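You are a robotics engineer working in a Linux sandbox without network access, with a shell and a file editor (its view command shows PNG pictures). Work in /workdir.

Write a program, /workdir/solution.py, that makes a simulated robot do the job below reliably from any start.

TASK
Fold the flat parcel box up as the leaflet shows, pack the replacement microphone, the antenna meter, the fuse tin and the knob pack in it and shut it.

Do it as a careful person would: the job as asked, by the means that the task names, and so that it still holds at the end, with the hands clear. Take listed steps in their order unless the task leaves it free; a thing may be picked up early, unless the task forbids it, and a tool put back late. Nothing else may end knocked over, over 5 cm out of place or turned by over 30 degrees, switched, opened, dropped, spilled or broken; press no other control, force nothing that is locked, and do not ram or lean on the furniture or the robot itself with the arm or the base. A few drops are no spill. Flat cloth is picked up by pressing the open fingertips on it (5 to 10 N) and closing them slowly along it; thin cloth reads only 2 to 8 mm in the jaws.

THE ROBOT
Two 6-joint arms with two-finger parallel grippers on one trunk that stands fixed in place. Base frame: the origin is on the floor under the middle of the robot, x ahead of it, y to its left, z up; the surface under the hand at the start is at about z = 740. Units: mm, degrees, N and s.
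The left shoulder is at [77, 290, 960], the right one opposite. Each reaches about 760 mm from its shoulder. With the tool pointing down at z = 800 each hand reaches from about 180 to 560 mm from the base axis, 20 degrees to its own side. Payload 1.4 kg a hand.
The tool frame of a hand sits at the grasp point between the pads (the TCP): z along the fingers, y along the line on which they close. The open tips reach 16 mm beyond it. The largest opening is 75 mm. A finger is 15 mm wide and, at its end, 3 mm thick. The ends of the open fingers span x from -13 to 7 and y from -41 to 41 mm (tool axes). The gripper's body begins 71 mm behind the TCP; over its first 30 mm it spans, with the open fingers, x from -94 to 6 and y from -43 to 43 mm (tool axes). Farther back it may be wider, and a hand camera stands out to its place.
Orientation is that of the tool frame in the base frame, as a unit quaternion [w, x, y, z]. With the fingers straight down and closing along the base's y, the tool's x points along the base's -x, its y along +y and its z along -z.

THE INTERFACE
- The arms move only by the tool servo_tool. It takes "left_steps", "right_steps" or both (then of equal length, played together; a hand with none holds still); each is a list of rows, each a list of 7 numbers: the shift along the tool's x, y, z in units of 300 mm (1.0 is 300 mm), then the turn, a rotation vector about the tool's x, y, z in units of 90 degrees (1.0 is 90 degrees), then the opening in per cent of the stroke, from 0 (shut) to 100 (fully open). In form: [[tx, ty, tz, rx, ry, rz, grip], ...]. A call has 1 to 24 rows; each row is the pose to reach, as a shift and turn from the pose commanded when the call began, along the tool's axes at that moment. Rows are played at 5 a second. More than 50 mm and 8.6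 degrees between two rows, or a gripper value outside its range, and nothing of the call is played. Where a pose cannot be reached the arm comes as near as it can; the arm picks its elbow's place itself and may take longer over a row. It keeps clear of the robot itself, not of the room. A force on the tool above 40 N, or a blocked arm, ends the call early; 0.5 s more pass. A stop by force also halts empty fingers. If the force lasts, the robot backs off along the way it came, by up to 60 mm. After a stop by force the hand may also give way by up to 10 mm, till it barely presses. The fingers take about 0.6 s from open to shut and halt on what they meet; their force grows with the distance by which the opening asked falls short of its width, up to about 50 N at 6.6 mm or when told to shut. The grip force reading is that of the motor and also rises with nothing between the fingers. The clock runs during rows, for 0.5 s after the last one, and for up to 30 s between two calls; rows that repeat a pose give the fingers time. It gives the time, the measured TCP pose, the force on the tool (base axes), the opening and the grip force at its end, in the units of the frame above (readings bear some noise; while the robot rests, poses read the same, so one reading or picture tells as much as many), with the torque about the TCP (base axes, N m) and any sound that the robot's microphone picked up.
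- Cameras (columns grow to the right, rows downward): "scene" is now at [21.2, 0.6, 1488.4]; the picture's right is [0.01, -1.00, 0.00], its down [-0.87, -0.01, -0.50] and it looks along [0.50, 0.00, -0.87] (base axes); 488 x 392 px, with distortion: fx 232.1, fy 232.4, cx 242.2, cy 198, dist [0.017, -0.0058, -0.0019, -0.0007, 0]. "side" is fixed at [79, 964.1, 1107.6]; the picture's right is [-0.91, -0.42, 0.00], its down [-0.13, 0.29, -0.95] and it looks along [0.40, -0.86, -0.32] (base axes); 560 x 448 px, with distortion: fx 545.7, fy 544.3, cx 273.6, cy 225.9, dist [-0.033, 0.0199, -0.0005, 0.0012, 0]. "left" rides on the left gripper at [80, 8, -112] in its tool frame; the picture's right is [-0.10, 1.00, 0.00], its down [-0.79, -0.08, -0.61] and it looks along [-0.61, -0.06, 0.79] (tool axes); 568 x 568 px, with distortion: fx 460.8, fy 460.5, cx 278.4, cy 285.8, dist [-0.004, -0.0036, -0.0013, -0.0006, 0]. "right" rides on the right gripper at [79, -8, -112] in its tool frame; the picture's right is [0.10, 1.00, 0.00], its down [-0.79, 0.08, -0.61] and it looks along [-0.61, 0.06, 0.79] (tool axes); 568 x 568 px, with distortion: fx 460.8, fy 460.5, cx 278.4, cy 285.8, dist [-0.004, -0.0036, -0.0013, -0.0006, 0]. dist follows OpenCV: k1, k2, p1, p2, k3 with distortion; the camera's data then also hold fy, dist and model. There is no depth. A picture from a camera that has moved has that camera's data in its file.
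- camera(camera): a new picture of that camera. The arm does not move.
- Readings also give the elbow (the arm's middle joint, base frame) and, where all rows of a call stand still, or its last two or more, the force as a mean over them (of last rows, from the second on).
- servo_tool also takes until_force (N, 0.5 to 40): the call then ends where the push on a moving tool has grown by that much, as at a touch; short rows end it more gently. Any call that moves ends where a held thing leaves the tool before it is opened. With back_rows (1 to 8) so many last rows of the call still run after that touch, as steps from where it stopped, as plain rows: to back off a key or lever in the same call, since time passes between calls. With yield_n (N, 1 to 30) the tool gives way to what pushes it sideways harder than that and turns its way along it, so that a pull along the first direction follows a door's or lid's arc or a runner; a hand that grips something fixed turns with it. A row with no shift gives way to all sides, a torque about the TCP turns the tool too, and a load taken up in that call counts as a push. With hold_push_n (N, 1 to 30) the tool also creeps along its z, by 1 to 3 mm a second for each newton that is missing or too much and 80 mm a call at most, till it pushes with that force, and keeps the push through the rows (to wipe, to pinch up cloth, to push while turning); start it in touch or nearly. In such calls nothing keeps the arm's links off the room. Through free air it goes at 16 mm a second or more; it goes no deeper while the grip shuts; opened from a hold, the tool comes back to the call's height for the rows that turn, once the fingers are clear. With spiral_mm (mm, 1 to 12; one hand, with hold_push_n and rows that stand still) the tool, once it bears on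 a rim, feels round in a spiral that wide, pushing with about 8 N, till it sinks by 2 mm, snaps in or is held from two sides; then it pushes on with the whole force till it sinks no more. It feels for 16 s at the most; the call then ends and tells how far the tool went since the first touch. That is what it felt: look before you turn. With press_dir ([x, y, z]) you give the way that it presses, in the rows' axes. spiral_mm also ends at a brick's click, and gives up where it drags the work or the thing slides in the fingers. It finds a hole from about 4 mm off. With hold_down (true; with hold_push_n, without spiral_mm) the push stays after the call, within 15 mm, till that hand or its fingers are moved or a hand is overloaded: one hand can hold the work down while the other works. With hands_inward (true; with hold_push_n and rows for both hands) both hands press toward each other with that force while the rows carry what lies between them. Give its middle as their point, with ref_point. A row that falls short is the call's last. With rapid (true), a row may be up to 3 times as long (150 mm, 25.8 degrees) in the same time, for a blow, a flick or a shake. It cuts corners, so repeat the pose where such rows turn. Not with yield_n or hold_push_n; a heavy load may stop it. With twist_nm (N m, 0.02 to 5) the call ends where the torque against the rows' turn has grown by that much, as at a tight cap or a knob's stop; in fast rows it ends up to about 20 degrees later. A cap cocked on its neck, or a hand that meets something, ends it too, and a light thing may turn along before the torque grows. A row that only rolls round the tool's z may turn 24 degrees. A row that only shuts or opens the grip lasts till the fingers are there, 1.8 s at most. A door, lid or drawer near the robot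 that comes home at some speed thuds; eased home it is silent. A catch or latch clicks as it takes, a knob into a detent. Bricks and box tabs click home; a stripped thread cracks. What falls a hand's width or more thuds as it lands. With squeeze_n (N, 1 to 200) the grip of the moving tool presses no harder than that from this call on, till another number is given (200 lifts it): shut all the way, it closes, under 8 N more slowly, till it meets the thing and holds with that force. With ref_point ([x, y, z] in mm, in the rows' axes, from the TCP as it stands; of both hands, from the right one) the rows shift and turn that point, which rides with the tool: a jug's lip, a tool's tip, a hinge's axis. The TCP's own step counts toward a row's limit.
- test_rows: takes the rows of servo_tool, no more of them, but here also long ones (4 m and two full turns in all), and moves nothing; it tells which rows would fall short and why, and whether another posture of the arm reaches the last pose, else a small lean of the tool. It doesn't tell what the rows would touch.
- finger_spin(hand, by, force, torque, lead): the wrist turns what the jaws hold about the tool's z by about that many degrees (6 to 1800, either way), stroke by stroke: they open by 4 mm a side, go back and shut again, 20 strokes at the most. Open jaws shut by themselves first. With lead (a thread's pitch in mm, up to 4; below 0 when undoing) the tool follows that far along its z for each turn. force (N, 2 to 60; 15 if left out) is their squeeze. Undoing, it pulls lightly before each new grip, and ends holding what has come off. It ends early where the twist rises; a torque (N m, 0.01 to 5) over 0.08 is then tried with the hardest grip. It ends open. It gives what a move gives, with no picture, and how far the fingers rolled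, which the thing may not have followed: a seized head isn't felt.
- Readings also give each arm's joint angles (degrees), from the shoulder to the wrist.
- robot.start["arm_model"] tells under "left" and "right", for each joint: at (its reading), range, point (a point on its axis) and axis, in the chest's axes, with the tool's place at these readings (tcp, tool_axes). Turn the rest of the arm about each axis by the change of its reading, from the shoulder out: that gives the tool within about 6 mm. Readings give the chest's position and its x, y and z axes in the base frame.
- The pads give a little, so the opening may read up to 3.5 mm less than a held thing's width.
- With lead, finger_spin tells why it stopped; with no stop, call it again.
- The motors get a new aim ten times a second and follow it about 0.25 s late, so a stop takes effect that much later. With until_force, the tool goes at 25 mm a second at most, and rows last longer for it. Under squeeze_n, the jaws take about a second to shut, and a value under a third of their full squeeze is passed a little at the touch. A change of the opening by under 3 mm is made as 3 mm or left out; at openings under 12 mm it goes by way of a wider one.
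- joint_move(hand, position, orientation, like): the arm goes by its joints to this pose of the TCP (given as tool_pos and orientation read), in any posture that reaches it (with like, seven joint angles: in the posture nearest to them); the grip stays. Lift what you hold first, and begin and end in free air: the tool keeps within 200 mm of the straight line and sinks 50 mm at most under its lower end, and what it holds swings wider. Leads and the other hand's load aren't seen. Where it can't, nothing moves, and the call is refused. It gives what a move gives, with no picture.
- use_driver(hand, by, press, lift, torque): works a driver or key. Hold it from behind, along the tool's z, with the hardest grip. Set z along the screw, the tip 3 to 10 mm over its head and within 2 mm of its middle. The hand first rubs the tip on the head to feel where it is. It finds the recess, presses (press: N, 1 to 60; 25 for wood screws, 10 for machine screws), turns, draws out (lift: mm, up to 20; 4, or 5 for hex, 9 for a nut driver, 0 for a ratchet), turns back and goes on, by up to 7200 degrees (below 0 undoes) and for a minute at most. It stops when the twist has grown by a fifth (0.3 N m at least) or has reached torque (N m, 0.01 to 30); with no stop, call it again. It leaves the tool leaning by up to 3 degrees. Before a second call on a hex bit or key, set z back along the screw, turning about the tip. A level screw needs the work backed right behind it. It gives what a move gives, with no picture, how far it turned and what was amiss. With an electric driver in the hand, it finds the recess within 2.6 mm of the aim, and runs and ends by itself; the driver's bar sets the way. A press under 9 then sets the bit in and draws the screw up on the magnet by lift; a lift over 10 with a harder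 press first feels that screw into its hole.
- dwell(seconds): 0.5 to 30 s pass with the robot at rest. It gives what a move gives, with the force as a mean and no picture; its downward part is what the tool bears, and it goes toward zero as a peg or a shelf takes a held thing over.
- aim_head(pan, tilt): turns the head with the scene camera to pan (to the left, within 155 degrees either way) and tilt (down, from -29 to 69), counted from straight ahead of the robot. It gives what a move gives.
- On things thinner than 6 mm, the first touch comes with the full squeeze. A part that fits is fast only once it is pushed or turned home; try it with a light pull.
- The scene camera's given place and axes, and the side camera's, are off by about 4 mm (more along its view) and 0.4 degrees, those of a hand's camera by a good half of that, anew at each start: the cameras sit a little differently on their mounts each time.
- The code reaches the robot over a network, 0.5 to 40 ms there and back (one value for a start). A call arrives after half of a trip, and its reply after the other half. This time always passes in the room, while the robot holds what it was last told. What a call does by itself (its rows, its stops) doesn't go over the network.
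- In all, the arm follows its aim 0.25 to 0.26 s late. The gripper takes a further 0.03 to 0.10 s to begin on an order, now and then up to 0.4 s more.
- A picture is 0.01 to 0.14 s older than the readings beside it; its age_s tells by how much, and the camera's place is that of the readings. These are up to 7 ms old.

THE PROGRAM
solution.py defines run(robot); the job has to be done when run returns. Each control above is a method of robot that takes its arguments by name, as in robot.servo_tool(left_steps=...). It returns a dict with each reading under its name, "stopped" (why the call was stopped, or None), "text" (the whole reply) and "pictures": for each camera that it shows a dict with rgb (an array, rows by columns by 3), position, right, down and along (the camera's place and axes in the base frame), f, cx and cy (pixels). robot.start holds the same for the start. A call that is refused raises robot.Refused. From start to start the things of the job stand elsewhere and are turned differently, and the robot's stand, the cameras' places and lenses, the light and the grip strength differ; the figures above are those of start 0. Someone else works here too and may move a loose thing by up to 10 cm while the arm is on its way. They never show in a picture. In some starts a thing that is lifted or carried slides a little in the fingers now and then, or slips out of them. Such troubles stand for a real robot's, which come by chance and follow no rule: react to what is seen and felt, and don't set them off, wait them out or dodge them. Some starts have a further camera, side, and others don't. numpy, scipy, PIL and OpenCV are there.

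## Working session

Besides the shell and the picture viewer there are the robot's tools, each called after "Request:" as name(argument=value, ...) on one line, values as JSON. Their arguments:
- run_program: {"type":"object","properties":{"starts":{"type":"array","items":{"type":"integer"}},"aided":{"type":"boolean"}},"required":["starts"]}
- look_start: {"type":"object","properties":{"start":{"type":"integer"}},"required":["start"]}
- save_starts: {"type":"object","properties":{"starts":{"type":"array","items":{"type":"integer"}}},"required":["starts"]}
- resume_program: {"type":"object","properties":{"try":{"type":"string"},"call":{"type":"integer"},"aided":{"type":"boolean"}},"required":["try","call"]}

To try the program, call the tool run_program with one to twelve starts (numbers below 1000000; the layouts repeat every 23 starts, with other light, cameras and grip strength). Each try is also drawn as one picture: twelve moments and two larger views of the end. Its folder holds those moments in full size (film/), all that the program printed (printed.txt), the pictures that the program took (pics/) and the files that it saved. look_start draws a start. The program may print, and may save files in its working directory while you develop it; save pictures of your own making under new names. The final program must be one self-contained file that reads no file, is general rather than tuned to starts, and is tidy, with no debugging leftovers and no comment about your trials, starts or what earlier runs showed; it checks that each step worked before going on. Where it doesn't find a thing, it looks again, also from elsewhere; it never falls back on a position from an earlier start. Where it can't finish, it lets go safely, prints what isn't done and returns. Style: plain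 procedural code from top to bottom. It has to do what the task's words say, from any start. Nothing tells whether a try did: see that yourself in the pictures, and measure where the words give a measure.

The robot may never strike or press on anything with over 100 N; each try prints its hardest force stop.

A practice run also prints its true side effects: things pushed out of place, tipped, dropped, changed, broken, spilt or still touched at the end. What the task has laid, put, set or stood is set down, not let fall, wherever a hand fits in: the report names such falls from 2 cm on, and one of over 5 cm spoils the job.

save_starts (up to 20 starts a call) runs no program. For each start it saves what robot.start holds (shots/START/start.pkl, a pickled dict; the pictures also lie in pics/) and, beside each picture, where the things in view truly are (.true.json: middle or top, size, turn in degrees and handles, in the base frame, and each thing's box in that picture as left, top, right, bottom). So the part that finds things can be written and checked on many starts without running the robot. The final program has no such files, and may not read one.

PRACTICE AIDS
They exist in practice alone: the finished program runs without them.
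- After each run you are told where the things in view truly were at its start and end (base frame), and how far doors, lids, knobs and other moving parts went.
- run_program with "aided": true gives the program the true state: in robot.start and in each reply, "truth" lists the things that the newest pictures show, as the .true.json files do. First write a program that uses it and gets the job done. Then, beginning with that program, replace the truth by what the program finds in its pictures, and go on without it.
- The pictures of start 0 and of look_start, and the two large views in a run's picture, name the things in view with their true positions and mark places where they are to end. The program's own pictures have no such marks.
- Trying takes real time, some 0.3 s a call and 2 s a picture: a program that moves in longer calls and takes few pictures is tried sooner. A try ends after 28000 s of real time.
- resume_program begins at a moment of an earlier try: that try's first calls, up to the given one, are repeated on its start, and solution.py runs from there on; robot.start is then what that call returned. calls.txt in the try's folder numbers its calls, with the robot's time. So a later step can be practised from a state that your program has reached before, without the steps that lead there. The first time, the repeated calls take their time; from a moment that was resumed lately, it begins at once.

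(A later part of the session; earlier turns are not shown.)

```bash
cd /workdir && cat src/e_fold.py
```

```text
# ---------------------------------------------------------------- working the card

def fingertip(R, toward, gap):
    """The tool point at the end of that finger which lies toward a direction."""
    return TIP + np.sign(R[:, 1] @ toward) * Y * gap / 2


def tilted(camera, toward=X, degrees=0.):
    """Tool axes with the camera on one side and the hand leaning over toward a level direction."""
    return rot(np.cross(Z, toward), degrees) @ frame(-Z, camera)


def springs_to(angle):
    """The angle at which a crease comes to rest after it was held at this one."""
    return .62 * angle - 6


def about(name, by):
    return {name: (S['fold'][name] - by, S['fold'][name] + by)}


def let_go(hand, gap=36, back=50):
    """Open the fingers and draw them off along their length."""
    if ARM[hand]['force'].any():
        move(hand, (where(hand), None), rows=3)
    move(hand, (None, None), gap=gap, rest=1)
    p, R = true_pose(hand, ARM[hand]['q'])
    stops = [(p + R @ (TIP - d * Z), R) for d in range(5, back + 1, 5)]
    move(hand, (None, None), *[stop for stop in stops if room_at(hand, *stop) > -4][-1:], step=15)
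    settle(hand, within=4)


def grab(hand, pose, gap, ranges, width=2.8, squeeze=22, back=55):
    """Take a wall or a panel by its faces."""
    for _ in range(3):
        p, R = approach(hand, pose, back, gap, ranges)
        move(hand, (p - (back - 12) * R[:, 2], R), (p, R), step=12)
        settle(hand, within=2)
        st(hand, 'around')
        if np.linalg.norm(where(hand) - p) < 9:
            move(hand, (None, None), gap=0, squeeze=squeeze, rest=4)
            st(hand, 'gripped')
            if abs(opening(hand) - width) < 1.6:
                return
        let_go(hand, gap, back)
    raise GiveUp('the card could not be taken')


def touch_down(hand, p, press, point=TIP, along=-Z):
    """Lower a tool point slowly onto a surface at about p and press on it. Gives the place where it rests."""
    move(hand, (p + 5 * Z, None), point=point, step=3)
    move(hand, (p - 3 * Z, None), point=point, step=1.5, force=-press / 3 * Z)
    p = np.r_[p[:2], where(hand, point)[2]]
    move(hand, (p, None), point=point, force=press * along, rows=5)
    return p


def hold_down(hand, pose, press=20):
    """Pin the card to the table with the shut fingers."""
    p, R = pose()
    travel(hand, p + 45 * Z, R, 0)
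    settle(hand, within=3)
    look(hand)
    p, R = pose()
    move(hand, (p + 14 * Z, R), step=15)
    settle(hand, within=2)
    touch_down(hand, p + 3 * Z, press)
    st(hand, 'hold')


def lift_off(hand):
    move(hand, (where(hand), None), rows=3)
    move(hand, (where(hand) + 40 * Z, None), step=15)


def roll_up(foot, rolled, inner, goal, now, hold):
    """Roll the pinching left hand about its pressing fingertip and back. Gives the panel's likely angle."""
    hand, point = 'left', inner(opening('left'))
    most = max(roll for roll in range(goal + 1) if roll == 0 or room_at(hand, foot, rolled(roll), point) > 1)
    move(hand, (foot, rolled(most)), point=point, angle=2.5, rest=10, **hold)
    st(hand, 'roll %d' % most, inner(opening(hand)))
    move(hand, (foot, rolled(max(0, springs_to(most) - .38 * now))), point=inner(opening(hand)), angle=5, **hold)
    return springs_to(now + most) - 4


def pinch_up(name, spot, out, camera, length, enough, goal=44, back=0, squeeze=8, press=12, inset=5, slide=2, slant=0.):
    """Raise a flat panel: one fingertip presses beside its crease, the other takes its edge, and the hand rolls."""
    hand = 'left'
    rolled = lambda roll: rot(np.cross(way(*out), Z), roll) @ tilted(way(*camera), way(*camera), back)
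    inner = lambda gap: fingertip(rolled(0), -way(*out), gap)
    above = lambda: (place(*spot) + (37.5 - inset) * way(*out), rolled(-2.5))
    for _ in range(8):
        approach(hand, above, 62, 75, {name: (-4, min(75, S['fold'][name] + 32))})
        now = S['fold'][name]
        if enough():
            return
        width = length * np.cos(np.radians(now)) + 1.5 * np.sin(np.radians(now))
        gap = min(75., width + 13)
        foot = place(*spot) - inset * way(*out) + 3 * Z
        move(hand, (foot + (now + 18) * Z, rolled(-2.5)), (foot + 10 * Z, None), point=inner(gap), gap=gap, step=15)
        settle(hand, inner(gap))
        along = -Z - slant * way(*out)
        foot = touch_down(hand, foot, press, inner(gap), along) + slide * way(*out)
        st(hand, 'press', inner(gap))
        hold = dict(force=press * along)
        rows = []
        for gap in np.linspace(gap, width + inset - 3, max(2, int((gap - width - inset + 3) / 3.2) + 1))[1:]:
            rows += plan(hand, [(foot, None)], point=inner(gap), gap=gap, rows=2, **hold)
        play({hand: rows}, squeeze_n=200)
        move(hand, (None, None), point=inner(gap), gap=0, squeeze=squeeze, rest=2, **hold)
        gap = opening(hand)
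        st(hand, 'sq', inner(gap))
        if gap > width - 12:
            S['fold'][name] = max(now, roll_up(foot, rolled, inner, goal, now, hold))
        move(hand, (foot + 3 * Z, None), point=inner(75), gap=75, rest=2)
        foot = foot - 3 * way(*out)
        move(hand, (foot + 8 * Z, rolled(0)), (foot + 60 * Z, None), point=inner(75))
    raise GiveUp('the %s could not be raised' % name)


# ---------------------------------------------------------------- the side walls and their ears

ENDS = {-1: 'near', 1: 'far'}
SIDE_GRIPS = [(w, v) for w in (-1, 1) for v in (20, 0, 40, -20, -40)]      # the camera's side, the place on the wall
PIN = (0, -125, 0, 36)


def pin_pose(u, v, azimuth, lean, pose=None):
    toward = rot(Z, azimuth) @ -heading(pose)[:, 1]
    return to_room([u, v, 0], pose), tilted(toward, toward, lean)


def grip_room(stops, others, gap=75):
    """The least room that the left arm has at these poses, with the right arm at any of the other joint readings."""
    room = min(room_at('left', *stop, gap=gap) for stop in stops)
    return room if room < 0 else min(room, *((arm_gap(dict(left=solve('left', p - R @ TIP, R)[0], right=other), dict(
        left=gap, right=0)) - 10) / 2 for p, R in stops for other in others))


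def pinch_room(e, grip):
    camera = way(0, grip[0], 0)
    stops = [(place(e * u, grip[1], z), tilted(camera, way(-e, 0, 0), roll))
             for u, z, roll in ((134, 0, -3), (130, 62, -3), (118, 22, 40))]
    return grip_room(stops, [ARM['right']['q']])


def pinch_side(e, angle):
    name, (w, v) = ENDS[e] + ' side', max(SIDE_GRIPS, key=lambda grip: min(pinch_room(e, grip), 10))
    if S['fold'][name] < angle:
        pinch_up(name, (96.5 * e, v, 0), (e, 0, 0), (0, w, 0), 61, lambda: S['fold'][name] >= angle,
                 press=10, slant=np.interp(place(96.5 * e, v, 0)[0], (295, 345), (.33, 0)))


def side_pose(e, grip, angle=90., aside=-1.5, pose=None):
    """The upright tool's pose beside a side wall's edge, with the fingertips 19 mm below that edge."""
    a = np.radians(angle)
    return (to_room([e * (96.5 + 61 * np.cos(a) + 1.5 * np.sin(a) + aside), grip[1], 61 * np.sin(a) - 17.5], pose),
            tilted(grip[0] * heading(pose)[:, 1]))


def take_side(e, grip):
    """Straddle a side wall that stands ajar and close the fingers along its arc, till it is upright between them."""
    hand, name = 'left', ENDS[e] + ' side'
    span = lambda angle: (19 * np.cos(np.radians(angle)) + 3) / np.sin(np.radians(angle))
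    around = lambda: side_pose(e, grip, max(27, S['fold'][name]), -span(max(27, S['fold'][name])) / 2)
    p, R = approach(hand, around, 55, 70, about(name, 16))
    now = max(27, S['fold'][name])
    move(hand, (p + 32 * Z, R), gap=min(70, span(now) + 26), step=12)
    settle(hand, within=2)
    move(hand, (p, R), step=8, rest=1)
    st(hand, 'around')
    if np.linalg.norm(where(hand) - p) < 7:
        rows = plan(hand, [(p, R)], gap=span(now), rows=3)
        for angle in np.linspace(now, 75, 7)[1:]:
            rows += plan(hand, [side_pose(e, grip, angle, -span(angle) / 2)], gap=max(12, span(angle)), rows=2)
        play({hand: rows}, squeeze_n=200)
        move(hand, side_pose(e, grip), gap=0, squeeze=25, rows=3, rest=3)
        st(hand, 'gripped')


def slide_blank():
    """Take the blank by a side wall, slide it to where both hands reach all of it, and pin it there."""
    hand = 'left'
    e = max(ENDS, key=lambda e: min(6, max(pinch_room(e, grip) for grip in SIDE_GRIPS)))
    name, pin = ENDS[e] + ' side', pin_pose(*PIN, S['work'])
    pinning = [solve('right', pin[0] + z * Z - pin[1] @ TIP, pin[1])[0] for z in (0, 45)]
    path = lambda grip: [side_pose(e, grip, pose=S['box'] + (S['work'] - S['box']) * share) for share in np.linspace(0, 1, 7)]
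    held = lambda: abs(opening(hand) - 2.8) < 1.6
    for _ in range(8):
        if not held():
            pinch_side(e, 27)
            grip = max(SIDE_GRIPS, key=lambda grip: min(10, grip_room(path(grip)[-1:], pinning, 50), *(
                room_at(hand, *stop) for stop in path(grip) + [side_pose(e, grip, 30, -20)])))
            take_side(e, grip)
        if held():
            S['fold'][name] = 88
            S['box'] = S['box'] + np.r_[(where(hand) - path(grip)[0][0])[:2], 0]
            look(hand, spread=8)
            if (np.abs(S['box'] - S['work']) < [3.5, 7, 2.5]).all():
                break
            stops, slip = path(grip), where(hand) - path(grip)[0][0]
            move(hand, *[(p + slip + 5 * Z, R) for p, R in stops], step=10, angle=2.5)
            settle(hand, within=2)
            move(hand, (stops[-1][0] + slip + Z, None), rest=1)
            S['box'] = S['work'].copy()
            st(hand, 'carried')
        if not held():
            S['fold'][name] = min(S['fold'][name], 46)
            let_go(hand, 75)
            inspect(hand, {name: (0, 70)})
    if not held() or (np.abs(S['box'] - S['work']) > [8, 15, 5]).any():
        raise GiveUp('the blank could not be brought within reach')
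    hold_down('right', lambda: pin_pose(*PIN))
    move(hand, (where(hand) + way(8 * e, 0, 0), None), gap=75, rows=4, rest=1)
    S['fold'][name] = 50
    let_go(hand, 75)


def sweep_side(e, most, v=20):
    """With the blank held down, draw a side wall up and over with the pad of the outer finger."""
    hand, name = 'left', ENDS[e] + ' side'
    axes = lambda: tilted(way(0, -1, 0), way(0, 1, 0), 12)
    pad = fingertip(axes(), way(e, 0, 0), 75)

    def tip(angle, wide=0., back=0.):
        c, s = np.cos(np.radians(angle)), np.sin(np.radians(angle))
        if angle < 90:
            return place(e * (96.5 + 61 * c + 1.5 * s + wide), v, max(6., 61 * s - 18)) - back * axes()[:, 2], axes()
        return place(e * (96.5 + 43 * c + 1.5 * s + wide), v, 43 * s - 1.5 * c + 1.5), axes()

    def normal(angle):
        slope = np.radians(max(angle, 90))
        return way(-e * np.sin(slope), 0, np.cos(slope))

    approach(hand, lambda: (tip(S['fold'][name], 11)[0] + axes() @ (TIP - pad), axes()), 52, 75, about(name, 14))
    now = S['fold'][name]
    move(hand, tip(now, 11, 30), point=pad, step=12)
    settle(hand, pad, 2)
    move(hand, tip(now, 11), point=pad, step=8, rest=1)
    st(hand, 'behind', pad)
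    move(hand, tip(now), point=pad, step=3, force=3.5 * normal(now), rest=1)
    for angle in np.linspace(now, 90, int(abs(90 - now) / 18) + 2)[1:]:
        steer(hand, tip(angle), point=pad, step=5, most=8)
    st(hand, 'upright', pad)
    play({hand: sum((plan(hand, [tip(angle)], pad, force=3.8 * normal(angle)) for angle in np.arange(most, 90, -5)[::-1]), [])})
    for force in np.arange(4.5, 11, 1.2):
        u, _, z = heading().T @ (where(hand, pad) - place(96.5 * e, v, 0))
        if np.degrees(np.arctan2(z + 2, e * u)) > most:
            break
        move(hand, (None, None), point=pad, force=force * normal(most), rest=1)
    call('dwell', seconds=6)
    st(hand, 'waited %.1f' % force, pad)
    move(hand, *[tip(angle) for angle in np.linspace(most, 80, 11)[1:]], tip(80, 8), point=pad)
    move(hand, (tip(80, 8)[0] + 50 * Z, None), point=pad)
    settle(hand, within=4)
    S['fold'][name] = springs_to(most)
    inspect(hand, {name: (now - 15, 105)})


def fold_sides():
    slide_blank()
    for e in sorted(ENDS, key=lambda e: -S['fold'][ENDS[e] + ' side']):
        for most in (148, 151, 154, 156, None):
            if S['fold'][ENDS[e] + ' side'] > 80:
                break
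            if most is None:
                raise GiveUp('a side wall does not stay up')
            pinch_side(e, 25)
            sweep_side(e, most)


def ear_pose(e, w, angle, side=87, up=44, out=38):
    """The tool's pose with an ear between its fingers."""
    s, a = np.radians([side, angle])
    crease = way(e * np.cos(s), 0, np.sin(s))
    along = way(0, w, 0) * np.cos(a) + way(-e * np.sin(s), 0, np.cos(s)) * np.sin(a)
    return place(e * 96.5, w * 75.8, 1.5) + up * crease + out * along, frame(-crease, e * along)


def fold_ear(e, w):
    hand, name = 'left', '%s %s ear' % (ENDS[e], 'front' if w < 0 else 'back')
    pose = lambda: (ear_pose(e, w, S['fold'][name], S['fold'][ENDS[e] + ' side'])[0], ear_pose(e, w, S['fold'][name])[1])
    for most in (152, 156, 158):
        grab(hand, pose, 44, about(name, 25), squeeze=20, back=50)
        move(hand, *[ear_pose(e, w, angle) for angle in np.linspace(S['fold'][name], most, 22)])
        call('dwell', seconds=4)
        st(hand, 'waited')
        S['fold'][name] = springs_to(most)
        move(hand, *[ear_pose(e, w, angle) for angle in np.linspace(most, S['fold'][name], 9)[1:]])
        let_go(hand, 30)
        inspect(hand, {name: (20, 120)})
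        if S['fold'][name] > 76:
            return
    raise GiveUp('the %s does not stay in' % name)


def fold_ears():
    for ears, pin in ([(-1, -1)], (80, -197, 20, 37)), ([(1, -1), (-1, 1), (1, 1)], (-45, -192, -30, 36)):
        park('left')
        lift_off('right')
        hold_down('right', lambda: pin_pose(*pin))
        for e, w in ears:
            fold_ear(e, w)
    lift_off('right')
    park('right')


# ---------------------------------------------------------------- the double front wall

def front_pose(v, z, lean, u=-10):
    return place(u, v, z), rot(way(0, 1, 0), -15) @ tilted(way(-1, 0, 0), way(0, -1, 0), lean)


def lift_front():
    """With the box held down, press one pad against the inner wall's edge and lift the whole front by it."""
    hand, axes = 'right', lambda: tilted(way(-1, 0, 0), way(0, -1, 0), 28)
    pad = fingertip(axes(), way(0, -1, 0), 16)
    ray = lambda angle: way(0, -np.cos(np.radians(angle)), np.sin(np.radians(angle)))
    for push in 4.5, 5.5, 6.5, 7.5, None:
        approach(hand, lambda: (place(-10, -205, 12), axes()), 55, 16, {'front': (-3, 45)})
        if S['fold']['front'] > 6:
            return
        if push is None:
            raise GiveUp('the front wall could not be raised')
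        move(hand, (place(-10, -214, 12), axes()), point=pad, step=12)
        settle(hand, pad)
        p = touch_down(hand, place(-10, -214, 0), 7, pad)
        st(hand, 'floor', pad)
        move(hand, (p + way(0, 9, 0), None), point=pad, step=2, force=way(0, 1.5, -7))
        move(hand, (None, None), point=pad, force=way(0, 7.5, -7), rows=5)
        st(hand, 'edge', pad)
        hinge = p + way(0, 135, 0)
        for angle in 0, 3, 7, 12, 18, 26, 36:
            force = np.interp(angle, (3, 12), (7.5, push)) * -ray(angle) + 1.2 * ray(angle + 90)
            move(hand, (hinge + 126 * ray(angle), None), point=pad, step=4, rows=3, force=force)
            st(hand, 'lift %d' % angle, pad)
        call('dwell', seconds=2)
        move(hand, (hinge + 126 * ray(22), None), point=pad, step=8, force=-2 * ray(22))
        move(hand, (hinge + 150 * ray(22), None), point=pad, step=8)
        st(hand, 'left', pad)


def roll_front():
    """Scoop up the front wall, roll the inner wall over it and squeeze the two together."""
    hand, inward = 'right', way(0, 1, 0)
    inner = lambda gap: fingertip(front_pose(0, 0, 0)[1], inward, gap)
    travel(hand, *front_pose(-228, 40, 28), 0)
    move(hand, front_pose(-222, 10, 28), front_pose(-200, 9, 28), step=8)
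    st(hand, 'under')
    for v, z in (-192, 28), (-178, 50):
        move(hand, front_pose(v, z, 28), step=4, force=way(0, 1.2, .3))
    for v, z in (-150, 74), (-118, 86), (-90, 87), (-78, 86):
        steer(hand, front_pose(v, z, 28), step=6)
    st(hand, 'up')
    mark('up')
    for angle, d, lean, gap in ((25, 18, 35, 0), (35, 18, 35, 0), (45, 18, 35, 0), (55, 19, 35, 0), (62, 20, 32, 0), (66, 22, 28, 0), (66, 24, 28, 22), (66, 26, 28, 44), (70, 28, 28, 66),
                                (78, 30, 26, 66), (90, 33, 24, 64), (105, 35, 20, 60), (120, 37, 15, 55),
                                (135, 40, 10, 50), (148, 45, 5, 45), (156, 50, 2, 42)):
        a = np.radians(angle)
        steer(hand, front_pose(-77 + d * np.sin(a), 66.5 + d * np.cos(a), lean), point=inner(gap), gap=gap,
              step=5, angle=3, most=10, squeeze=200)
        st(hand, 'roll %d' % angle, inner(gap))
    move(hand, (None, None), point=inner(gap), force=ARM[hand]['force'])
    for _ in range(2):
        move(hand, front_pose(-72, 16, 0), gap=0, rows=5, force=-2 * Z, rest=5)
        st(hand, 'squeezed')
    mark('squeezed')
    seat()
    shut = abs(opening(hand) - 9) < 2.5
    move(hand, front_pose(-75, 14, 0), gap=34, rows=3, rest=2)
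    move(hand, front_pose(-78, 70, 6), front_pose(-85, 100, 12))
    return shut


def fold_front():
    hold_down('left', lambda: (place(0, 50, 0), tilted(way(0, 1, 0), way(0, 1, 0), 30)), 24)
    lift_front()
    clicks = S['clicks']
    for _ in range(3):
        if roll_front():
            break
        inspect('right', {'front': (-3, 95), 'inner': (-3, 150)})
    else:
        raise GiveUp('the front wall could not be folded')
    S['fold'].update(front=90, top=81, inner=99)
    lift_off('left')
    park('left')
    for u, press in (-10, 14), (-50, 18), (45, 18), (0, 26), (None, None):
        if S['clicks'] >= clicks + 2:
            break
        if u is None:
            raise GiveUp('the tabs of the front wall did not click home')
        p, R = approach('right', lambda: front_pose(-75.8, 65, 0, u), 35, 3, {})
        move('right', (p + 12 * Z, R), step=12)
        settle('right')
        touch_down('right', p, press)
        call('dwell', seconds=2)
        st('right', 'seated')
        lift_off('right')
```

```bash
cd /workdir && cat src/a_kin.py src/b_move.py
```

```text
"""Fold the flat parcel box, pack the four things in it and shut it."""
import re

import cv2
import numpy as np
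from scipy.ndimage import gaussian_filter, gaussian_filter1d, map_coordinates
from scipy.optimize import least_squares
from scipy.spatial import cKDTree
from scipy.spatial.transform import Rotation

# ---------------------------------------------------------------- geometry

X, Y, Z = np.eye(3)
DOWN = np.diag([-1., 1., -1.])
SIDE = {'left': 1, 'right': -1}
LIMITS = np.array([[-148, 173], [-88, 118], [24, 175], [-88, 88], [2, 178], [-118, 118]], float)
STIFFNESS = np.array([80., 80, 80, 10, 10, 10])      # N m per radian
FRICTION = np.array([.47, 1.3, .85, .8, .8, .8])     # degrees by which a joint trails its aim
BACKLASH = np.array([.17, 0, 0, .05, .1, .16])
TIP = np.array([.5, 0, 16])                          # middle of the finger ends, tool frame
HULL = np.array([[x, y * s, z] for s in (-1, 1) for x, y, z in
                 [(0, 41, 16), (-94, 62, -52), (7, 62, -52), (98, 26, -100), (-94, 43, -110)]], float)
TABLE = 740.


def unit(v):
    return np.asarray(v, float) / np.linalg.norm(v)


def turn(vector):
    """Rotation matrix of a rotation vector in degrees."""
    return cv2.Rodrigues(np.radians(np.asarray(vector, float)))[0]


def rot(axis, degrees):
    return turn(unit(axis) * degrees)


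def turn_of(R):
    return np.degrees(Rotation.from_matrix(R).as_rotvec())


def frame(z, x):
    """Tool axes with the fingers along z and the camera's side toward x."""
    z = unit(z)
    x = unit(x - z * np.dot(x, z))
    return np.array([x, np.cross(z, x), z]).T


def forward(hand, q):
    """TCP, tool axes, joint places and joint axes at the joint angles q."""
    s = SIDE[hand]
    R = rot(Z, -s * q[0])
    p1 = np.array([60., 300 * s, 960])
    p2 = p1 + R[:, 0] * 20
    axes = [-s * Z, R[:, 1], R[:, 1], R[:, 1]]
    R = R @ rot(Y, q[1])
    p3 = p2 + R[:, 2] * 264
    R = R @ rot(Y, q[2] - 90)
    p4 = p3 + R @ [245, 0, 60]
    R = R @ rot(Y, q[3] - 90)
    p5 = p4 - R[:, 2] * 74
    axes.append(s * R[:, 0])
    R = R @ rot(X, s * (q[4] - 90))
    axes.append(s * R[:, 2])
    R = R @ rot(Z, s * q[5])
    return p5 + R @ [-44, 0, -166.3], R @ DOWN, np.array([p1, p2, p3, p4, p5, p5]), np.array(axes)


def inverse(hand, p, R):
    """Joint angles for a tool pose, and the room left to the nearest limit (below 0: out of reach)."""
    s = SIDE[hand]
    wrist = p - 44 * R[:, 0] - 166.3 * R[:, 2] - [60, 300 * s, 960]
    azimuth = np.degrees(np.arctan2(wrist[1], wrist[0]))
    M = rot(Z, -azimuth) @ R @ DOWN
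    lean = np.degrees(np.arcsin(np.clip(-M[1, 2], -1, 1)))
    pitch = np.degrees(np.arctan2(M[0, 2], M[2, 2]))
    M = rot(X, -lean) @ rot(Y, -pitch) @ M
    r = np.hypot(wrist[0], wrist[1]) - 20 + 74 * np.sin(np.radians(pitch))
    z = wrist[2] + 74 * np.cos(np.radians(pitch))
    span, fore = np.hypot(r, z), np.hypot(245, 60)
    bend = np.arccos(np.clip((span ** 2 - 264 ** 2 - fore ** 2) / (2 * 264 * fore), -1, 1))
    q2 = np.degrees(np.arctan2(r, z) - np.arctan2(fore * np.sin(bend), 264 + fore * np.cos(bend)))
    q3 = np.degrees(bend + np.arctan2(60, 245))
    q = np.array([-s * azimuth, q2, q3, pitch + 180 - q2 - q3, 90 + s * lean,
                  s * np.degrees(np.arctan2(M[1, 0], M[0, 0]))])
    return q, min((q - LIMITS[:, 0]).min(), (LIMITS[:, 1] - q).min(), (260 + fore - span) / 2 - 3)


def balls(hand, q, gap):
    """The arm as a set of balls: their middles and radii."""
    p, R, places, axes = forward(hand, q)
    tool = lambda *point: p + R @ point
    rods = [(places[1], places[2], 45, 6), (places[2], places[2], 60, 1), (places[2], places[3], 40, 7),
            (places[3], places[4], 38, 3), (places[4], places[4] + axes[4] * SIDE[hand] * 62, 36, 3),
            (tool(-44, 0, -90), tool(-44, 0, -170), 32, 4), (tool(0, 0, -125), tool(82, 0, -118), 22, 4)]
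    rods += [(tool(x, -27, -87), tool(x, 27, -87), 21, 3) for x in (-10, -44, -78)]
    for s in (-1, 1):
        rods += [(tool(0, s * gap / 2, 8), tool(-30, s * (gap / 2 + 4), -32), 13, 4),
                 (tool(-8, s * (gap / 2 + 9), -54), tool(-78, s * (gap / 2 + 9), -60), 17, 4)]
    return (np.vstack([np.linspace(a, b, n) for a, b, radius, n in rods]),
            np.concatenate([[radius] * n for a, b, radius, n in rods]))

# ---------------------------------------------------------------- moving

S = {}       # the robot, its newest readings and what is known of the room
ARM = {}     # for each hand: its calibration and what it was last told


class GiveUp(Exception):
    pass


def call(name, **arguments):
    reply = getattr(S['robot'], name)(**arguments)
    S['read'] = {**S['read'], **reply}
    S['clicks'] += str(reply.get('heard')).count('click')
    return reply


def motors(hand):
    return np.delete(np.array(S['read'][hand + '_joint angles'], float), 2)


def joints(hand):
    return motors(hand) - BACKLASH * np.clip((ARM[hand]['told'] - motors(hand)) / .2, -1, 1)


def opening(hand):
    return S['read'][hand + '_opening']


def true_pose(hand, q):
    p, R = forward(hand, q + ARM[hand]['offset'])[:2]
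    return p + ARM[hand]['shift'], R


def solve(hand, p, R):
    """Joint readings at which the tool truly has this pose, and the room to the limits."""
    q, room = inverse(hand, p - ARM[hand]['shift'], R)
    q = q - ARM[hand]['offset']
    return q, min(room + 3, (q - LIMITS[:, 0]).min(), (LIMITS[:, 1] - q).min())


def nearest(hand, p, R, point):
    """Joint readings that bring a tool point to p, with the tool turned as nearly to R as the joints allow."""
    q, room = solve(hand, p - R @ point, R)
    if room > 2:
        return q

    def errors(q):
        at, axes = true_pose(hand, q)
        return np.r_[at + axes @ point - p, turn_of(axes @ R.T) / 4]

    offset = ARM[hand]['offset']
    low, high = LIMITS[:, 0] + np.maximum(2, -1 - offset), LIMITS[:, 1] - np.maximum(2, offset - 1)
    fit = least_squares(errors, np.clip(q, low + .1, high - .1), bounds=(low, high))
    S['eased'] = max(S.get('eased', 0), 4 * np.abs(fit.fun).max())
    if np.abs(fit.fun).max() > 4:
        raise GiveUp('a pose is out of the %s arm\'s reach' % hand)
    return fit.x


def where(hand, point=TIP):
    p, R = true_pose(hand, joints(hand))
    return p + R @ point


def arm_gap(readings, gaps):
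    """The room between the two arms at these joint readings and openings."""
    (a, r), (b, s) = (balls(hand, readings[hand] + ARM[hand]['offset'], gaps[hand]) for hand in SIDE)
    apart = a[:, None] - b + ARM['left']['shift'] - ARM['right']['shift']
    return (np.linalg.norm(apart, axis=2) - r[:, None] - s).min()


def yielding(hand, q, force, point):
    """By how many degrees the soft joints must be overdriven to push with this force at a tool point."""
    p, R, places, axes = forward(hand, q)
    return np.degrees((np.cross(p + R @ point - places, force) * axes).sum(1) / 1000 / STIFFNESS)


def take_over(hand):
    """Start planning from where the arm stands."""
    q = motors(hand)
    ARM[hand].update(q=q, told=q, way=np.zeros(6), push=np.zeros(6), force=np.zeros(3))


def begin(robot):
    S.update(robot=robot, read=dict(robot.start), clicks=0, items={}, fold={name: 0. for name in PANELS if name != 'base'})
    for hand in SIDE:
        ARM[hand] = dict(offset=np.zeros(6), shift=np.zeros(3), mount=np.zeros(6), grip=100.,
                         lead=FRICTION.copy(), sag=np.zeros(6))
        take_over(hand)


def aim(hand, q, push, grip):
    """One row: the joint aims that bring the arm to q against its friction."""
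    arm = ARM[hand]
    arm['way'] = np.clip(arm['way'] + (q + push - arm['q'] - arm['push']) / .15, -1, 1)
    arm.update(q=q, push=push)
    told = q + arm['lead'] * arm['way'] + arm['sag'] + push
    return np.clip(told, LIMITS[:, 0] + .7, LIMITS[:, 1] - .7), grip, q


def plan(hand, stops, point=TIP, step=35., angle=7., gap=None, force=(0, 0, 0), rest=0, rows=1):
    """Rows that carry a tool point in straight lines through stops, each a place and tool axes."""
    arm = ARM[hand]
    p0, R0 = true_pose(hand, arm['q'])
    p0, push0, poses = p0 + R0 @ point, arm['push'], []
    for p, R in stops:
        p, R = p0 if p is None else p, R0 if R is None else R
        spin = turn_of(R0.T @ R)
        n = int(np.ceil(max(np.linalg.norm(p - p0) / step, np.linalg.norm(spin) / angle, rows)))
        poses += [(p0 + (p - p0) * i / n, R0 @ turn(spin * i / n)) for i in range(1, n + 1)]
        p0, R0 = p, R
    path = [nearest(hand, p, R, point) for p, R in poses]
    grip = arm['grip'] if gap is None else gap / .75
    aims, arm['force'] = [], np.array(force, float)
    for i, q in enumerate(path):
        share = min(1., (i + 1) / min(len(path), max(rows, 3)))
        push = push0 * (1 - share) + yielding(hand, q, arm['force'], point) * share
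        aims.append(aim(hand, q, push, grip))
    return aims + aims[-1:] * rest


def reached(hand, aims, remark):
    """The joint aims that are in force after one of these rows fell short."""
    row, short, angle = map(float, re.search(r'\(row (\d+).*?by ([\d.]+) mm and ([\d.]+)', remark).groups())
    a, b = aims[int(row) - 1:int(row) + 1]
    (p0, R0), (p1, R1) = forward(hand, a)[:2], forward(hand, b)[:2]
    length = np.linalg.norm(p1 - p0) + 3 * np.linalg.norm(turn_of(R0.T @ R1))
    return b + (a - b) * min(1., (short + 3 * angle) / max(length, 1e-6))


def play(plans, **options):
    """Play the rows of one hand or of both. Tells whether all of them ran."""
    queue = {hand: [] for hand in plans}
    last = {hand: ARM[hand]['told'] for hand in plans}
    for i in range(max(map(len, plans.values()))):
        rows = {hand: plans[hand][min(i, len(plans[hand]) - 1)] for hand in plans}
        room = arm_gap({hand: rows[hand][2] if hand in rows else ARM[hand]['q'] for hand in SIDE},
                       {hand: max(rows[hand][1] * .75 if hand in rows else 0, opening(hand)) for hand in SIDE})
        S['room'] = min(S.get('room', 999), room)
        if room < 0:
            for hand in plans:
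                ARM[hand]['q'] = motors(hand)
            raise GiveUp('the arms would touch')
        pairs = [(forward(hand, last[hand]), forward(hand, rows[hand][0])) for hand in plans]
        n = int(max(max(np.linalg.norm(b[0] - a[0]) / 44, np.linalg.norm(turn_of(a[1].T @ b[1])) / 7.8)
                    for a, b in pairs)) + 1
        for hand, (q, grip, _) in rows.items():
            queue[hand] += [(last[hand] + (q - last[hand]) * j / n, grip) for j in range(1, n + 1)]
            last[hand] = q
    for first in range(0, max(map(len, queue.values())), 20):
        steps, aims = {}, {hand: [ARM[hand]['told']] for hand in plans}
        for hand in plans:
            p0, R0 = forward(hand, ARM[hand]['told'])[:2]
            steps[hand + '_steps'] = []
            for q, grip in queue[hand][first:first + 20]:
                p, R = forward(hand, q)[:2]
                row = [*R0.T @ (p - p0) / 300, *turn_of(R0.T @ R) / 90, np.clip(grip, 0, 100)]
                steps[hand + '_steps'].append([float(value) for value in row])
                ARM[hand].update(told=q, grip=grip)
                aims[hand].append(q)
        reply = call('servo_tool', **steps, **options)
        short = {key.split()[0]: remark for key, remark in reply.items() if 'out of reach' in key}
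        if reply['stopped'] or short:
            for hand in plans:
                take_over(hand)
                if hand in short and not reply['stopped']:
                    ARM[hand]['told'] = reached(hand, aims[hand], short[hand])
            for hand in set(SIDE) - set(plans) if reply['stopped'] else []:
                arm = ARM[hand]
                arm['told'] = motors(hand)
                if arm['force'].any():
                    move(hand, (None, None), force=arm['force'], rows=3)
            return False
    return True


def move(hand, *stops, squeeze=None, **how):
    return play({hand: plan(hand, stops, **how)}, **({'squeeze_n': squeeze} if squeeze else {}))


def steer(hand, stop, point=TIP, most=6., **how):
    """A short move against a springy load: what the arm falls short by raises the push of the next one."""
    arm = ARM[hand]
    move(hand, stop, point=point, force=arm['force'], **how)
    p, R = true_pose(hand, arm['q'])
    miss = p + R @ point - where(hand, point)
    p, R, places, axes = forward(hand, arm['q'])
    levers = np.cross(axes, p + R @ point - places)
    give = levers.T @ (levers / STIFFNESS[:, None]) / 1000
    force = arm['force'] + .7 * np.linalg.solve(give + np.eye(3) * .7, miss)
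    arm['force'] = force * min(1., most / max(np.linalg.norm(force), 1e-9))
    return miss


def sweep_joints(hand, goal, gap=None):
    """Rows that go to these joint readings by the joints."""
    arm = ARM[hand]
    grip, arm['force'] = arm['grip'] if gap is None else gap / .75, np.zeros(3)
    path = np.linspace(arm['q'], goal, int(np.abs(goal - arm['q']).max() / 7) + 2)
    return [aim(hand, q, np.zeros(6), grip) for q in path[1:]]


def settle(hand, point=TIP, within=1.):
    """In free air, learn the joints' friction and sag till the arm stands where it should."""
    arm = ARM[hand]
    play({hand: [aim(hand, arm['q'], arm['push'], arm['grip'])]})
    for _ in range(4):
        p, R = true_pose(hand, arm['q'])
        miss = arm['q'] - joints(hand)
        if np.linalg.norm(p + R @ point - where(hand, point)) < within and np.abs(miss).max() < .45:
            break
        off = np.abs(miss) > [.09, .09, .09, .17, .17, .25]
        lesson = np.clip(miss, -.6, .6) * (np.abs(arm['way']) > .9) * off
        arm['lead'] = np.clip(arm['lead'] + lesson * arm['way'] / 2, .6 * FRICTION, 1.5 * FRICTION)
        arm['sag'] = np.clip(arm['sag'] + lesson / 2, -1.2, 1.2)
        arm['way'] = np.where(off, np.sign(miss), arm['way'])
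        play({hand: [aim(hand, arm['q'], arm['push'], arm['grip'])] * 2})
```

```bash
cd /workdir && cat src/f_lid.py src/g_items.py
```

```text
# ---------------------------------------------------------------- the lid

STATIONS = {'lid': (402, 77, 8), 'wings': (405, 70, 27), 'flap': (405, 110, -3), 'shut': (393, 66, 5)}
LID_GRIP = ([-15, 319, 0], [.34, -.94, 0], -X)      # on the flat blank: the place, the fingers' way, the camera's side
FLAP_GRIP = ([-22, 319, 0], [.5, -.866, 0], -X)


def wall_pose():
    return front_pose(-75.8, 42, 0)


def carry_box(station):
    """Slide the box by its front wall to a station and press it onto the table there."""
    hand = 'right'
    park('left')
    if ARM[hand]['force'].any():
        move(hand, (where(hand), None), rows=3)
    else:
        grab(hand, wall_pose, 45, {}, 9, 40)
    before, stops = S['box'].copy(), []
    slip = where(hand) - wall_pose()[0]
    for share in np.linspace(0, 1, 9)[1:]:
        S['box'] = before + (STATIONS[station] - before) * share
        p, R = wall_pose()
        stops.append((p + slip, R))
    move(hand, *stops, step=12, angle=3)
    settle(hand, within=2)
    move(hand, (None, None), force=(0, 0, -12), rows=5)
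    st(hand, 'carried')


def lid_ranges(*names):
    return {key: span for name in ('back', 'lid') + names for key, span in about(name, 16).items()}


def take(name, grip, gap, ranges, **angles):
    grab('left', lambda: on_panel(name, *grip, **angles), gap, ranges, back=60)
    S['fold'].update(angles)


def bend(name, grip, angles, force=(0, 0, 0)):
    """Move the panel in the left hand's fingers so that the creases come to these angles."""
    start = {key: S['fold'][key] for key in angles}
    count = int(max(abs(angles[key] - start[key]) for key in angles) / 5) + 1
    stops = [on_panel(name, *grip, **{key: start[key] + (angles[key] - start[key]) * i / count for key in angles})
             for i in range(1, count + 1)]
    move('left', *stops, step=14, force=force)
    S['fold'].update(angles)


def raise_lid():
    """Lift the lid by its flap, crease the back wall and then the lid."""
    hand = 'left'
    pinch_up('flap', (-10, 288.3, 0), (0, 1, 0), (-1, 0, 0), 53, lambda: S['fold']['flap'] > 17, back=12)
    take('flap', LID_GRIP, 46, about('flap', 12), flap=46)
    bend('flap', LID_GRIP, dict(back=20, flap=35, lid=3))
    for back, lid, flap in (45, 6, 22), (70, 9, 10), (90, 14, 0):
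        bend('flap', LID_GRIP, dict(back=back, flap=flap, lid=lid), 2 * rot(way(1, 0, 0), back) @ way(0, 1, 0))
    move(hand, (None, None), force=way(0, -1.2, 2), rest=2)
    call('dwell', seconds=4)
    st(hand, 'back set')
    ARM[hand]['force'] = way(0, -.5, -6)
    for back, lid, flap in (82, 22, 3), (76, 27, 6), (66, 36, 8), (56, 46, 10), (48, 54, 10), (44, 58, 10), (44, 58, 10):
        S['fold'].update(back=back, lid=lid, flap=flap)
        steer(hand, on_panel('flap', *LID_GRIP), most=14, step=5, rows=3)
        st(hand, 'lid')
    call('dwell', seconds=4)
    bend('flap', LID_GRIP, dict(back=45, lid=28, flap=15))
    let_go(hand)
    inspect(hand, {'back': (5, 70), 'lid': (0, 60), 'flap': (-10, 50)})
    if S['fold']['back'] < 22 or S['fold']['lid'] < 10:
        raise GiveUp('the lid does not stay up')


def fold_wing(e):
    hand, name = 'left', ENDS[e] + ' wing'
    grip = ([e * 133, 247, 0], -Y, -e * X)
    for most in (156, 160, 163):
        now = int(S['fold'][name])
        first = max(range(now, now + 40, 2), key=lambda a: min(4, room_at(hand, *on_panel(name, *grip, **{name: a}))))
        take(name, grip, 66 if now < 40 else 44, lid_ranges(), **{name: first})
        for back, lid, angle in (50, 24, max(80, first)), (55, 26, 130), (58, 28, most):
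            bend(name, grip, {'back': back, 'lid': lid, name: angle})
        call('dwell', seconds=4)
        st(hand, 'wing')
        bend(name, grip, {'back': 45, 'lid': 22, name: springs_to(most)})
        let_go(hand)
        inspect(hand, {name: (0, 115), **lid_ranges()})
        if S['fold'][name] > 82:
            return
    raise GiveUp('the %s does not stay in' % name)


def fold_flap():
    hand = 'left'
    for _ in range(3):
        take('flap', FLAP_GRIP, 66, {**lid_ranges(), **about('flap', 25)})
        bend('flap', FLAP_GRIP, dict(back=20, flap=max(50, S['fold']['flap']), lid=24))
        bend('flap', FLAP_GRIP, dict(back=13, flap=104, lid=24), way(0, 3, 1))
        call('dwell', seconds=4)
        st(hand, 'flap')
        bend('flap', FLAP_GRIP, dict(back=30, lid=30, flap=58))
        let_go(hand)
        inspect(hand, {**lid_ranges(), 'flap': (0, 80)})
        if S['fold']['flap'] > 40:
            return
    raise GiveUp('the flap does not stay in')


def fold_lid():
    carry_box('lid')
    raise_lid()
    carry_box('wings')
    for e in ENDS:
        fold_wing(e)
    carry_box('flap')
    fold_flap()
    carry_box('shut')
    let_go('right', 36, 60)


def lid_pose(back, lid, s, aside=0.):
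    """The left hand's pose with its shut fingertips on the outside of the lid, s from its crease."""
    p = on_panel('lid', [0, 140.2 + s, -3.5 - aside], -Y, -X, back=back, lid=lid)[0]
    lean = np.interp(back + lid, (50, 100, 180), (70, 45, 35))
    return p, rot(way(0, 1, 0), -28) @ tilted(way(-1, 0, 0), way(0, 1, 0), lean)


def flap_pose(lid, flap, aside=0.):
    """The right hand's pose with the side of its shut fingers at the flap's edge."""
    edge = on_panel('flap', [0, 341.3, 0], -Y, -X, back=90, lid=lid, flap=flap)[0]
    return edge + way(0, -5 - aside, -12), front_pose(0, 0, 6)[1]


def shut_lid():
    """The left hand brings the lid over while the right one steadies the box and then tucks the flap in."""
    hand = 'left'
    move('right', approach('right', lambda: front_pose(-92, 50, 40, 0), 40, 0, {}), step=10)
    settle('right', within=2)
    move('right', front_pose(-82.5, 50, 40, 0), step=3)
    st('right', 'stop')
    behind = lambda: lid_pose(S['fold']['back'], S['fold']['lid'], 25, 8)
    p, R = behind()
    travel(hand, p - 45 * R[:, 2], R, 0)
    move(hand, behind(), step=10)
    settle(hand, within=2)
    back, lid = S['fold']['back'], S['fold']['lid']
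    for share in np.linspace(0, 1, 6):
        steer(hand, lid_pose(back + (90 - back) * share, lid + 9 * share, 25), step=8)
    st(hand, 'raise')
    for angle, s in zip(np.linspace(lid + 9, 58, 6), (28, 40, 55, 70, 85, 95)):
        steer(hand, lid_pose(90, angle, s), step=6)
    st(hand, 'lid')
    S['fold'].update(back=90, lid=58)
    move('right', front_pose(-125, 60, 40, 0), flap_pose(58, S['fold']['flap'], 35), step=12)
    settle('right', within=3)
    look('right', {**about('lid', 12), **about('flap', 20)}, 3)
    flap = S['fold']['flap']
    move('right', flap_pose(58, flap, 8), step=12)
    for angle in np.linspace(flap, 106, 7):
        steer('right', flap_pose(58, angle), step=4)
    st('right', 'flap')
    for lid in 62, 66, 70, 74:
        steer(hand, lid_pose(90, lid, 95), step=4)
        steer('right', front_pose(-66, 77, 6, 0), step=4)
    st(hand, 'in')
    S['fold'].update(lid=74, flap=99)
    move('right', front_pose(-120, 82, 15, 0), step=8)
    look('right', {**about('lid', 14), 'flap': (30, 115)}, 3)
    for lid in 80, 85, 88, 90, 90:
        steer(hand, lid_pose(90, lid, 100), most=12, step=4)
        st(hand, 'down')
    call('dwell', seconds=4)
    S['fold'].update(lid=90, flap=90)
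    lift_off(hand)
    park('right')
    inspect(hand, {'lid': (60, 100)})
    st(hand, 'shut')
    if S['fold']['lid'] < 84:
        raise GiveUp('the lid does not stay shut')


# ---------------------------------------------------------------- handling the things

PAD = np.array([-2., 0, 8])         # the point between the pads that holds a thing's middle
OVER = 82.                          # how high a thing is lifted to pass over the box's walls
SLOTS = {'antenna meter': (36, 30), 'fuse tin': (-46, 32), 'knob pack': (42, -25), 'microphone': (-42, -23)}
GRIPS = sorted(((side + twist, pitch, roll) for side in (0, 180) for twist in (0, -14, 14, -27, 27)
                for pitch in (0, 8, 16, 20, 24, 28, 34, 40, 45, -10, -20, -28) for roll in (0, -6, 6, -12, 12)),
               key=lambda grip: abs((grip[0] + 90) % 180 - 90) / 2 + abs(grip[1] - 8) / 4 + abs(grip[2]))


def grip_pose(name, pose, spin, pitch, roll=0):
    """The fingertips' place and the tool's axes for holding a thing that lies at this pose."""
    R = rot(Z, pose[2] + spin) @ rot(X, roll) @ rot(Y, pitch) @ frame(-Z, X)
    height = max(ITEMS[name][0][2] / 2 + 2, 11 + 28 * np.sin(np.radians(abs(roll))))
    return to_room((floor_under(pose) + height) * Z, pose) + R @ (TIP - PAD), R


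def aloft(p, R, inside):
    """Where a held thing is carried: clear of the other things or, to go in or out of the box, of its walls."""
    return p + 45 * Z - inside * (OVER - 45) * R[:, 2] / -R[2, 2]


def workable(hand, name, pose, grip, gap, points, room):
    """Whether a hand gets to a thing at this pose with this grip, and away again."""
    p, R = grip_pose(name, pose, *grip)
    stops = (p, p + OVER * Z) if floor_under(pose) else (p, p - 65 * R[:, 2], aloft(p, R, False), aloft(p, R, True))
    return all(room_at(hand, at, R) > 4 for at in stops) and hand_room(p, R, gap, points) > room


def plan_move(name, goals, hands=('right', 'left')):
    """A hand and its grip on a thing as it lies, and the first of the goals at which it can set it down."""
    pose, points, width = S['items'][name], obstacles(name), ITEMS[name][0][1]
    for hand in hands:
        tried = set()
        for spin, pitch, roll in GRIPS:
            gap = width + 9 if floor_under(pose) else 75 if spin % 180 or roll else width + 24
            if (spin // 90 in (1, 2), pitch) in tried or not workable(
                    hand, name, pose, (spin, pitch, roll), gap, points, -3 if floor_under(pose) else 3):
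                continue
            tried.add((spin // 90 in (1, 2), pitch))
            for goal in goals:
                spare, room = (5, -3) if floor_under(goal) else (18, 6)
                if workable(hand, name, goal, (round(spin / 180) * 180, pitch), width + spare, points, room):
                    return hand, (spin, pitch, roll), gap, goal
    return None


def sight(hand, name, reach=35, picture=None):
    """Find a thing in a hand's picture, near where it is thought to be."""
    picture, pose = picture or photo(hand), S['items'][name]
    names = [other for other in DARK if other not in S['packed']] if name in DARK and not floor_under(pose) else []
    fits = {other: fit_item(picture, other, pose, reach, picture['hidden'], floor_under(pose)) for other in {name, *names}}
    best = max(fits, key=lambda other: fits[other][1] + .05 * (other == name))
    found, score = fits[best]
    sighted(name, best, found, score)
    if score < (.5 if name in DARK else .75):
        return False
    S['items'][name], S['items'][best] = S['items'][best], found
    return best == name


def shift_item(name, goals):
    """Take a thing and set it down at one of the goals. Tells whether it is still known where it is."""
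    width, hover, hands = ITEMS[name][0][1], None, ('right', 'left')
    for _ in range(5):
        choice = plan_move(name, goals, hands)
        if choice is None:
            return hover is not None
        hand, grip, gap, goal = choice
        p, R = grip_pose(name, S['items'][name], *grip)
        if hover and hand == hands[0] and np.linalg.norm(p - hover[0]) < 14 and np.linalg.norm(turn_of(R @ hover[1].T)) < 16:
            break
        hover, hands = (p, R), (hand, *set(SIDE) - {hand})
        park(hands[1])
        travel(hand, p + OVER * Z if floor_under(S['items'][name]) else p - 65 * R[:, 2], R, gap)
        settle(hand, within=3)
        if not sight(hand, name):
            return False
    else:
        return True
    move(hand, (p + 60 * Z if floor_under(S['items'][name]) else p - 35 * R[:, 2], R), gap=gap, step=20)
    settle(hand, within=2)
    move(hand, (p, R), step=8, rest=1)
    st(hand, 'around %s %s' % (name, grip))
    held = np.linalg.norm(where(hand) - p) < 8
    if held:
        move(hand, (None, None), gap=0, squeeze=25, rest=4)
        st(hand, 'took')
        held = width - 10 < opening(hand) < width + 6 and carry_item(hand, name, grip, goal)
    if held:
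        move(hand, (where(hand), None))
    move(hand, (None, None), gap=min(75, max(opening(hand), width - 4) + (9 if held and floor_under(goal) else 18)), rest=2)
    p, R = true_pose(hand, ARM[hand]['q'])
    p = p + R @ TIP
    move(hand, (p + 30 * Z, R), step=8)
    move(hand, (p + OVER * Z if floor_under(goal) and held else p + 30 * Z - 45 * R[:, 2], R), step=20)
    move(hand, (None, None), gap=75)
    settle(hand, within=3)
    picture = photo(hand)
    found = sight(hand, name, 30, picture)
    if found and floor_under(goal):
        look(hand, picture=picture)
    return found


def carry_item(hand, name, grip, goal):
    """Lift a held thing, bring it to its goal and set it down. Tells whether it stayed in the fingers."""
    start, inside = S['items'][name], floor_under(goal) > 0
    kept = lambda: opening(hand) > ITEMS[name][0][1] - 10
    p, R = grip_pose(name, start, *grip)
    move(hand, (p + 10 * Z, R), step=5, rest=2)
    if kept():
        stops = [p + OVER * Z] if floor_under(start) else [aloft(p, R, False), aloft(p, R, inside)]
        move(hand, *[(stop, R) for stop in stops], step=15)
    if not kept():
        return False
    pose = lambda goal: grip_pose(name, goal, round(grip[0] / 180) * 180, grip[1])
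    p, R = pose(goal)
    play({hand: sweep_joints(hand, nearest(hand, p + (OVER if inside else 45) * Z, R, TIP))})
    settle(hand, within=2)
    st(hand, 'over')
    S['items'][name] = goal
    if not kept():
        return False
    picture, shift = photo(hand), where(hand) - p
    expected = goal + np.r_[shift[:2], 0]
    found, score = max((match_item(picture, name, expected, 22, goal[2] + flip + np.arange(-20, 21, 2), picture['hidden'],
                                   floor_under(goal) + shift[2]) for flip in ((0, 180) if name in DARK else (0,))), key=lambda fit: fit[1])
    off = np.r_[(found - expected)[:2], (found[2] - goal[2] + 90) % 180 - 90] * (score > (.42 if name in DARK else .55))
    print('   in hand', off, round(score, 2))
    if inside:
        slot = in_box(goal)
        blot(picture, picture['hidden'], corners_of(name, expected + off, 5) + shift[2] * Z)
        look(hand, picture=picture)
        goal = S['items'][name] = np.r_[place(*slot[:2], 0)[:2], S['box'][2] + slot[2]]
    p, R = pose(goal - [0, 0, off[2] * inside])
    p = p - np.r_[off[:2], 0]
    move(hand, (p + (70 if inside else 32) * Z, R), step=15)
    settle(hand, within=1.5)
    move(hand, (p + 12 * Z, R), step=10)
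    move(hand, (p - 2 * Z, R), step=3, rest=1)
    st(hand, 'down')
    return kept()


def way_room(name, pose):
    """How far a thing lies from where the box, and the fingers that fold it, will have to go."""
    stations = [S['box'] + (S['work'] - S['box']) * share for share in np.linspace(0, 1, 6)]
    shapes = [to_room(np.c_[BLANK, np.zeros(len(BLANK))], pose)[:, :2] for pose in stations] + [[(345, -56), (410, -56)]]
    hull = cv2.convexHull(np.vstack(shapes).astype(np.float32))
    corners = corners_of(name, pose)[:4, :2]
    rim = np.vstack([np.linspace(a, b, 4, endpoint=False) for a, b in zip(corners, np.roll(corners, 1, 0))])
    return -max(cv2.pointPolygonTest(hull, tuple(point), True) for point in rim)


def free_spots(name):
    """Poses on the table at which a thing may wait: out of the way, apart from the others and easy to pack from."""
    near, right = S['table']
    others = [to_room(TOPS[other], pose) for other, pose in S['items'].items() if other != name]
    others = cKDTree(np.vstack(others + [leaflet_points()])[:, :2])
    spots = []
    for x in np.arange(max(near + 35, 270), 620, 15):
        for y in np.arange(20, max(right + 25, -330), -12):
            reach = np.hypot(x - 60, y + 300)
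            for yaw in (0, 30, 60, 90, -30) if reach < 470 else (0, 30) if reach < 570 else ():
                pose = np.array([x, y, yaw], float)
                room = others.query(to_room(TOPS[name][::3], pose)[:, :2])[0].min()
                if room > 16 and (corners_of(name, pose)[:, :2] > [near - 4, right - 4]).all() and way_room(name, pose) > 20:
                    cost = abs(reach - 400) / 12 + abs(yaw) / 10 + np.hypot(*(pose - S['items'][name])[:2]) / 25
                    spots.append((cost - min(room, 36) - min(x - near, y - right, 50) / 2, pose))
    spots = [pose for cost, pose in sorted(spots, key=lambda spot: spot[0])]
    return [pose + [0, 0, flip] for pose in spots[:12] + spots[12::6][:20] for flip in (0, 180)]


def find_loose():
    """Find the things that are not packed yet: on the table, else in the box."""
    names = [name for name in ITEMS if name not in S['packed']]
    if find_items(names):
        return
    for name in set(names) - set(S['items']):
        S['items'][name] = S['box'].copy()
        pose = viewpoint('right', place(0, 0, 0), 0, 20, 0, 270)
        if not (pose and travel('right', *pose, 75) and sight('right', name, 75)):
            raise GiveUp('the %s was not found' % name)


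def move_aside(name):
    spots = free_spots(name)
    return plan_move(name, spots) is not None and (shift_item(name, spots) or find_loose() or True)


def clear_table():
    """Move aside the things that lie where the box is to be folded."""
    for _ in range(10):
        find_loose()
        names = sorted((name for name in ITEMS if way_room(name, S['items'][name]) < 14),
                       key=lambda name: S['items'][name][1])
        if not names:
            return
        if not any([move_aside(name) for name in names]):
            break
    raise GiveUp('there is no room to fold the box')


def lies_packed(name):
    """Whether a thing lies in the box, clear of where the lid's wings and flap will go."""
    corners = (corners_of(name, S['items'][name]) - place(0, 0, 0)) @ heading()
    return (np.abs(corners[:, 0]) < 88).all() and (np.abs(corners[:, 1] - 4) < 66).all()


def pack():
    find_loose()
    for _ in range(16):
        loose = [name for name in SLOTS if name not in S['packed']]
        if not loose:
            return
        slots = {name: [np.r_[place(*SLOTS[name], 0)[:2], S['box'][2] + flip] for flip in (0, 180)] for name in loose}
        name = next((name for name in loose if plan_move(name, slots[name], ('right',))), None)
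        if name is None:
            if not any(move_aside(name) for name in loose):
                break
        elif not shift_item(name, slots[name]):
            find_loose()
        elif lies_packed(name):
            S['packed'].add(name)
    raise GiveUp('not all the things could be packed')
```

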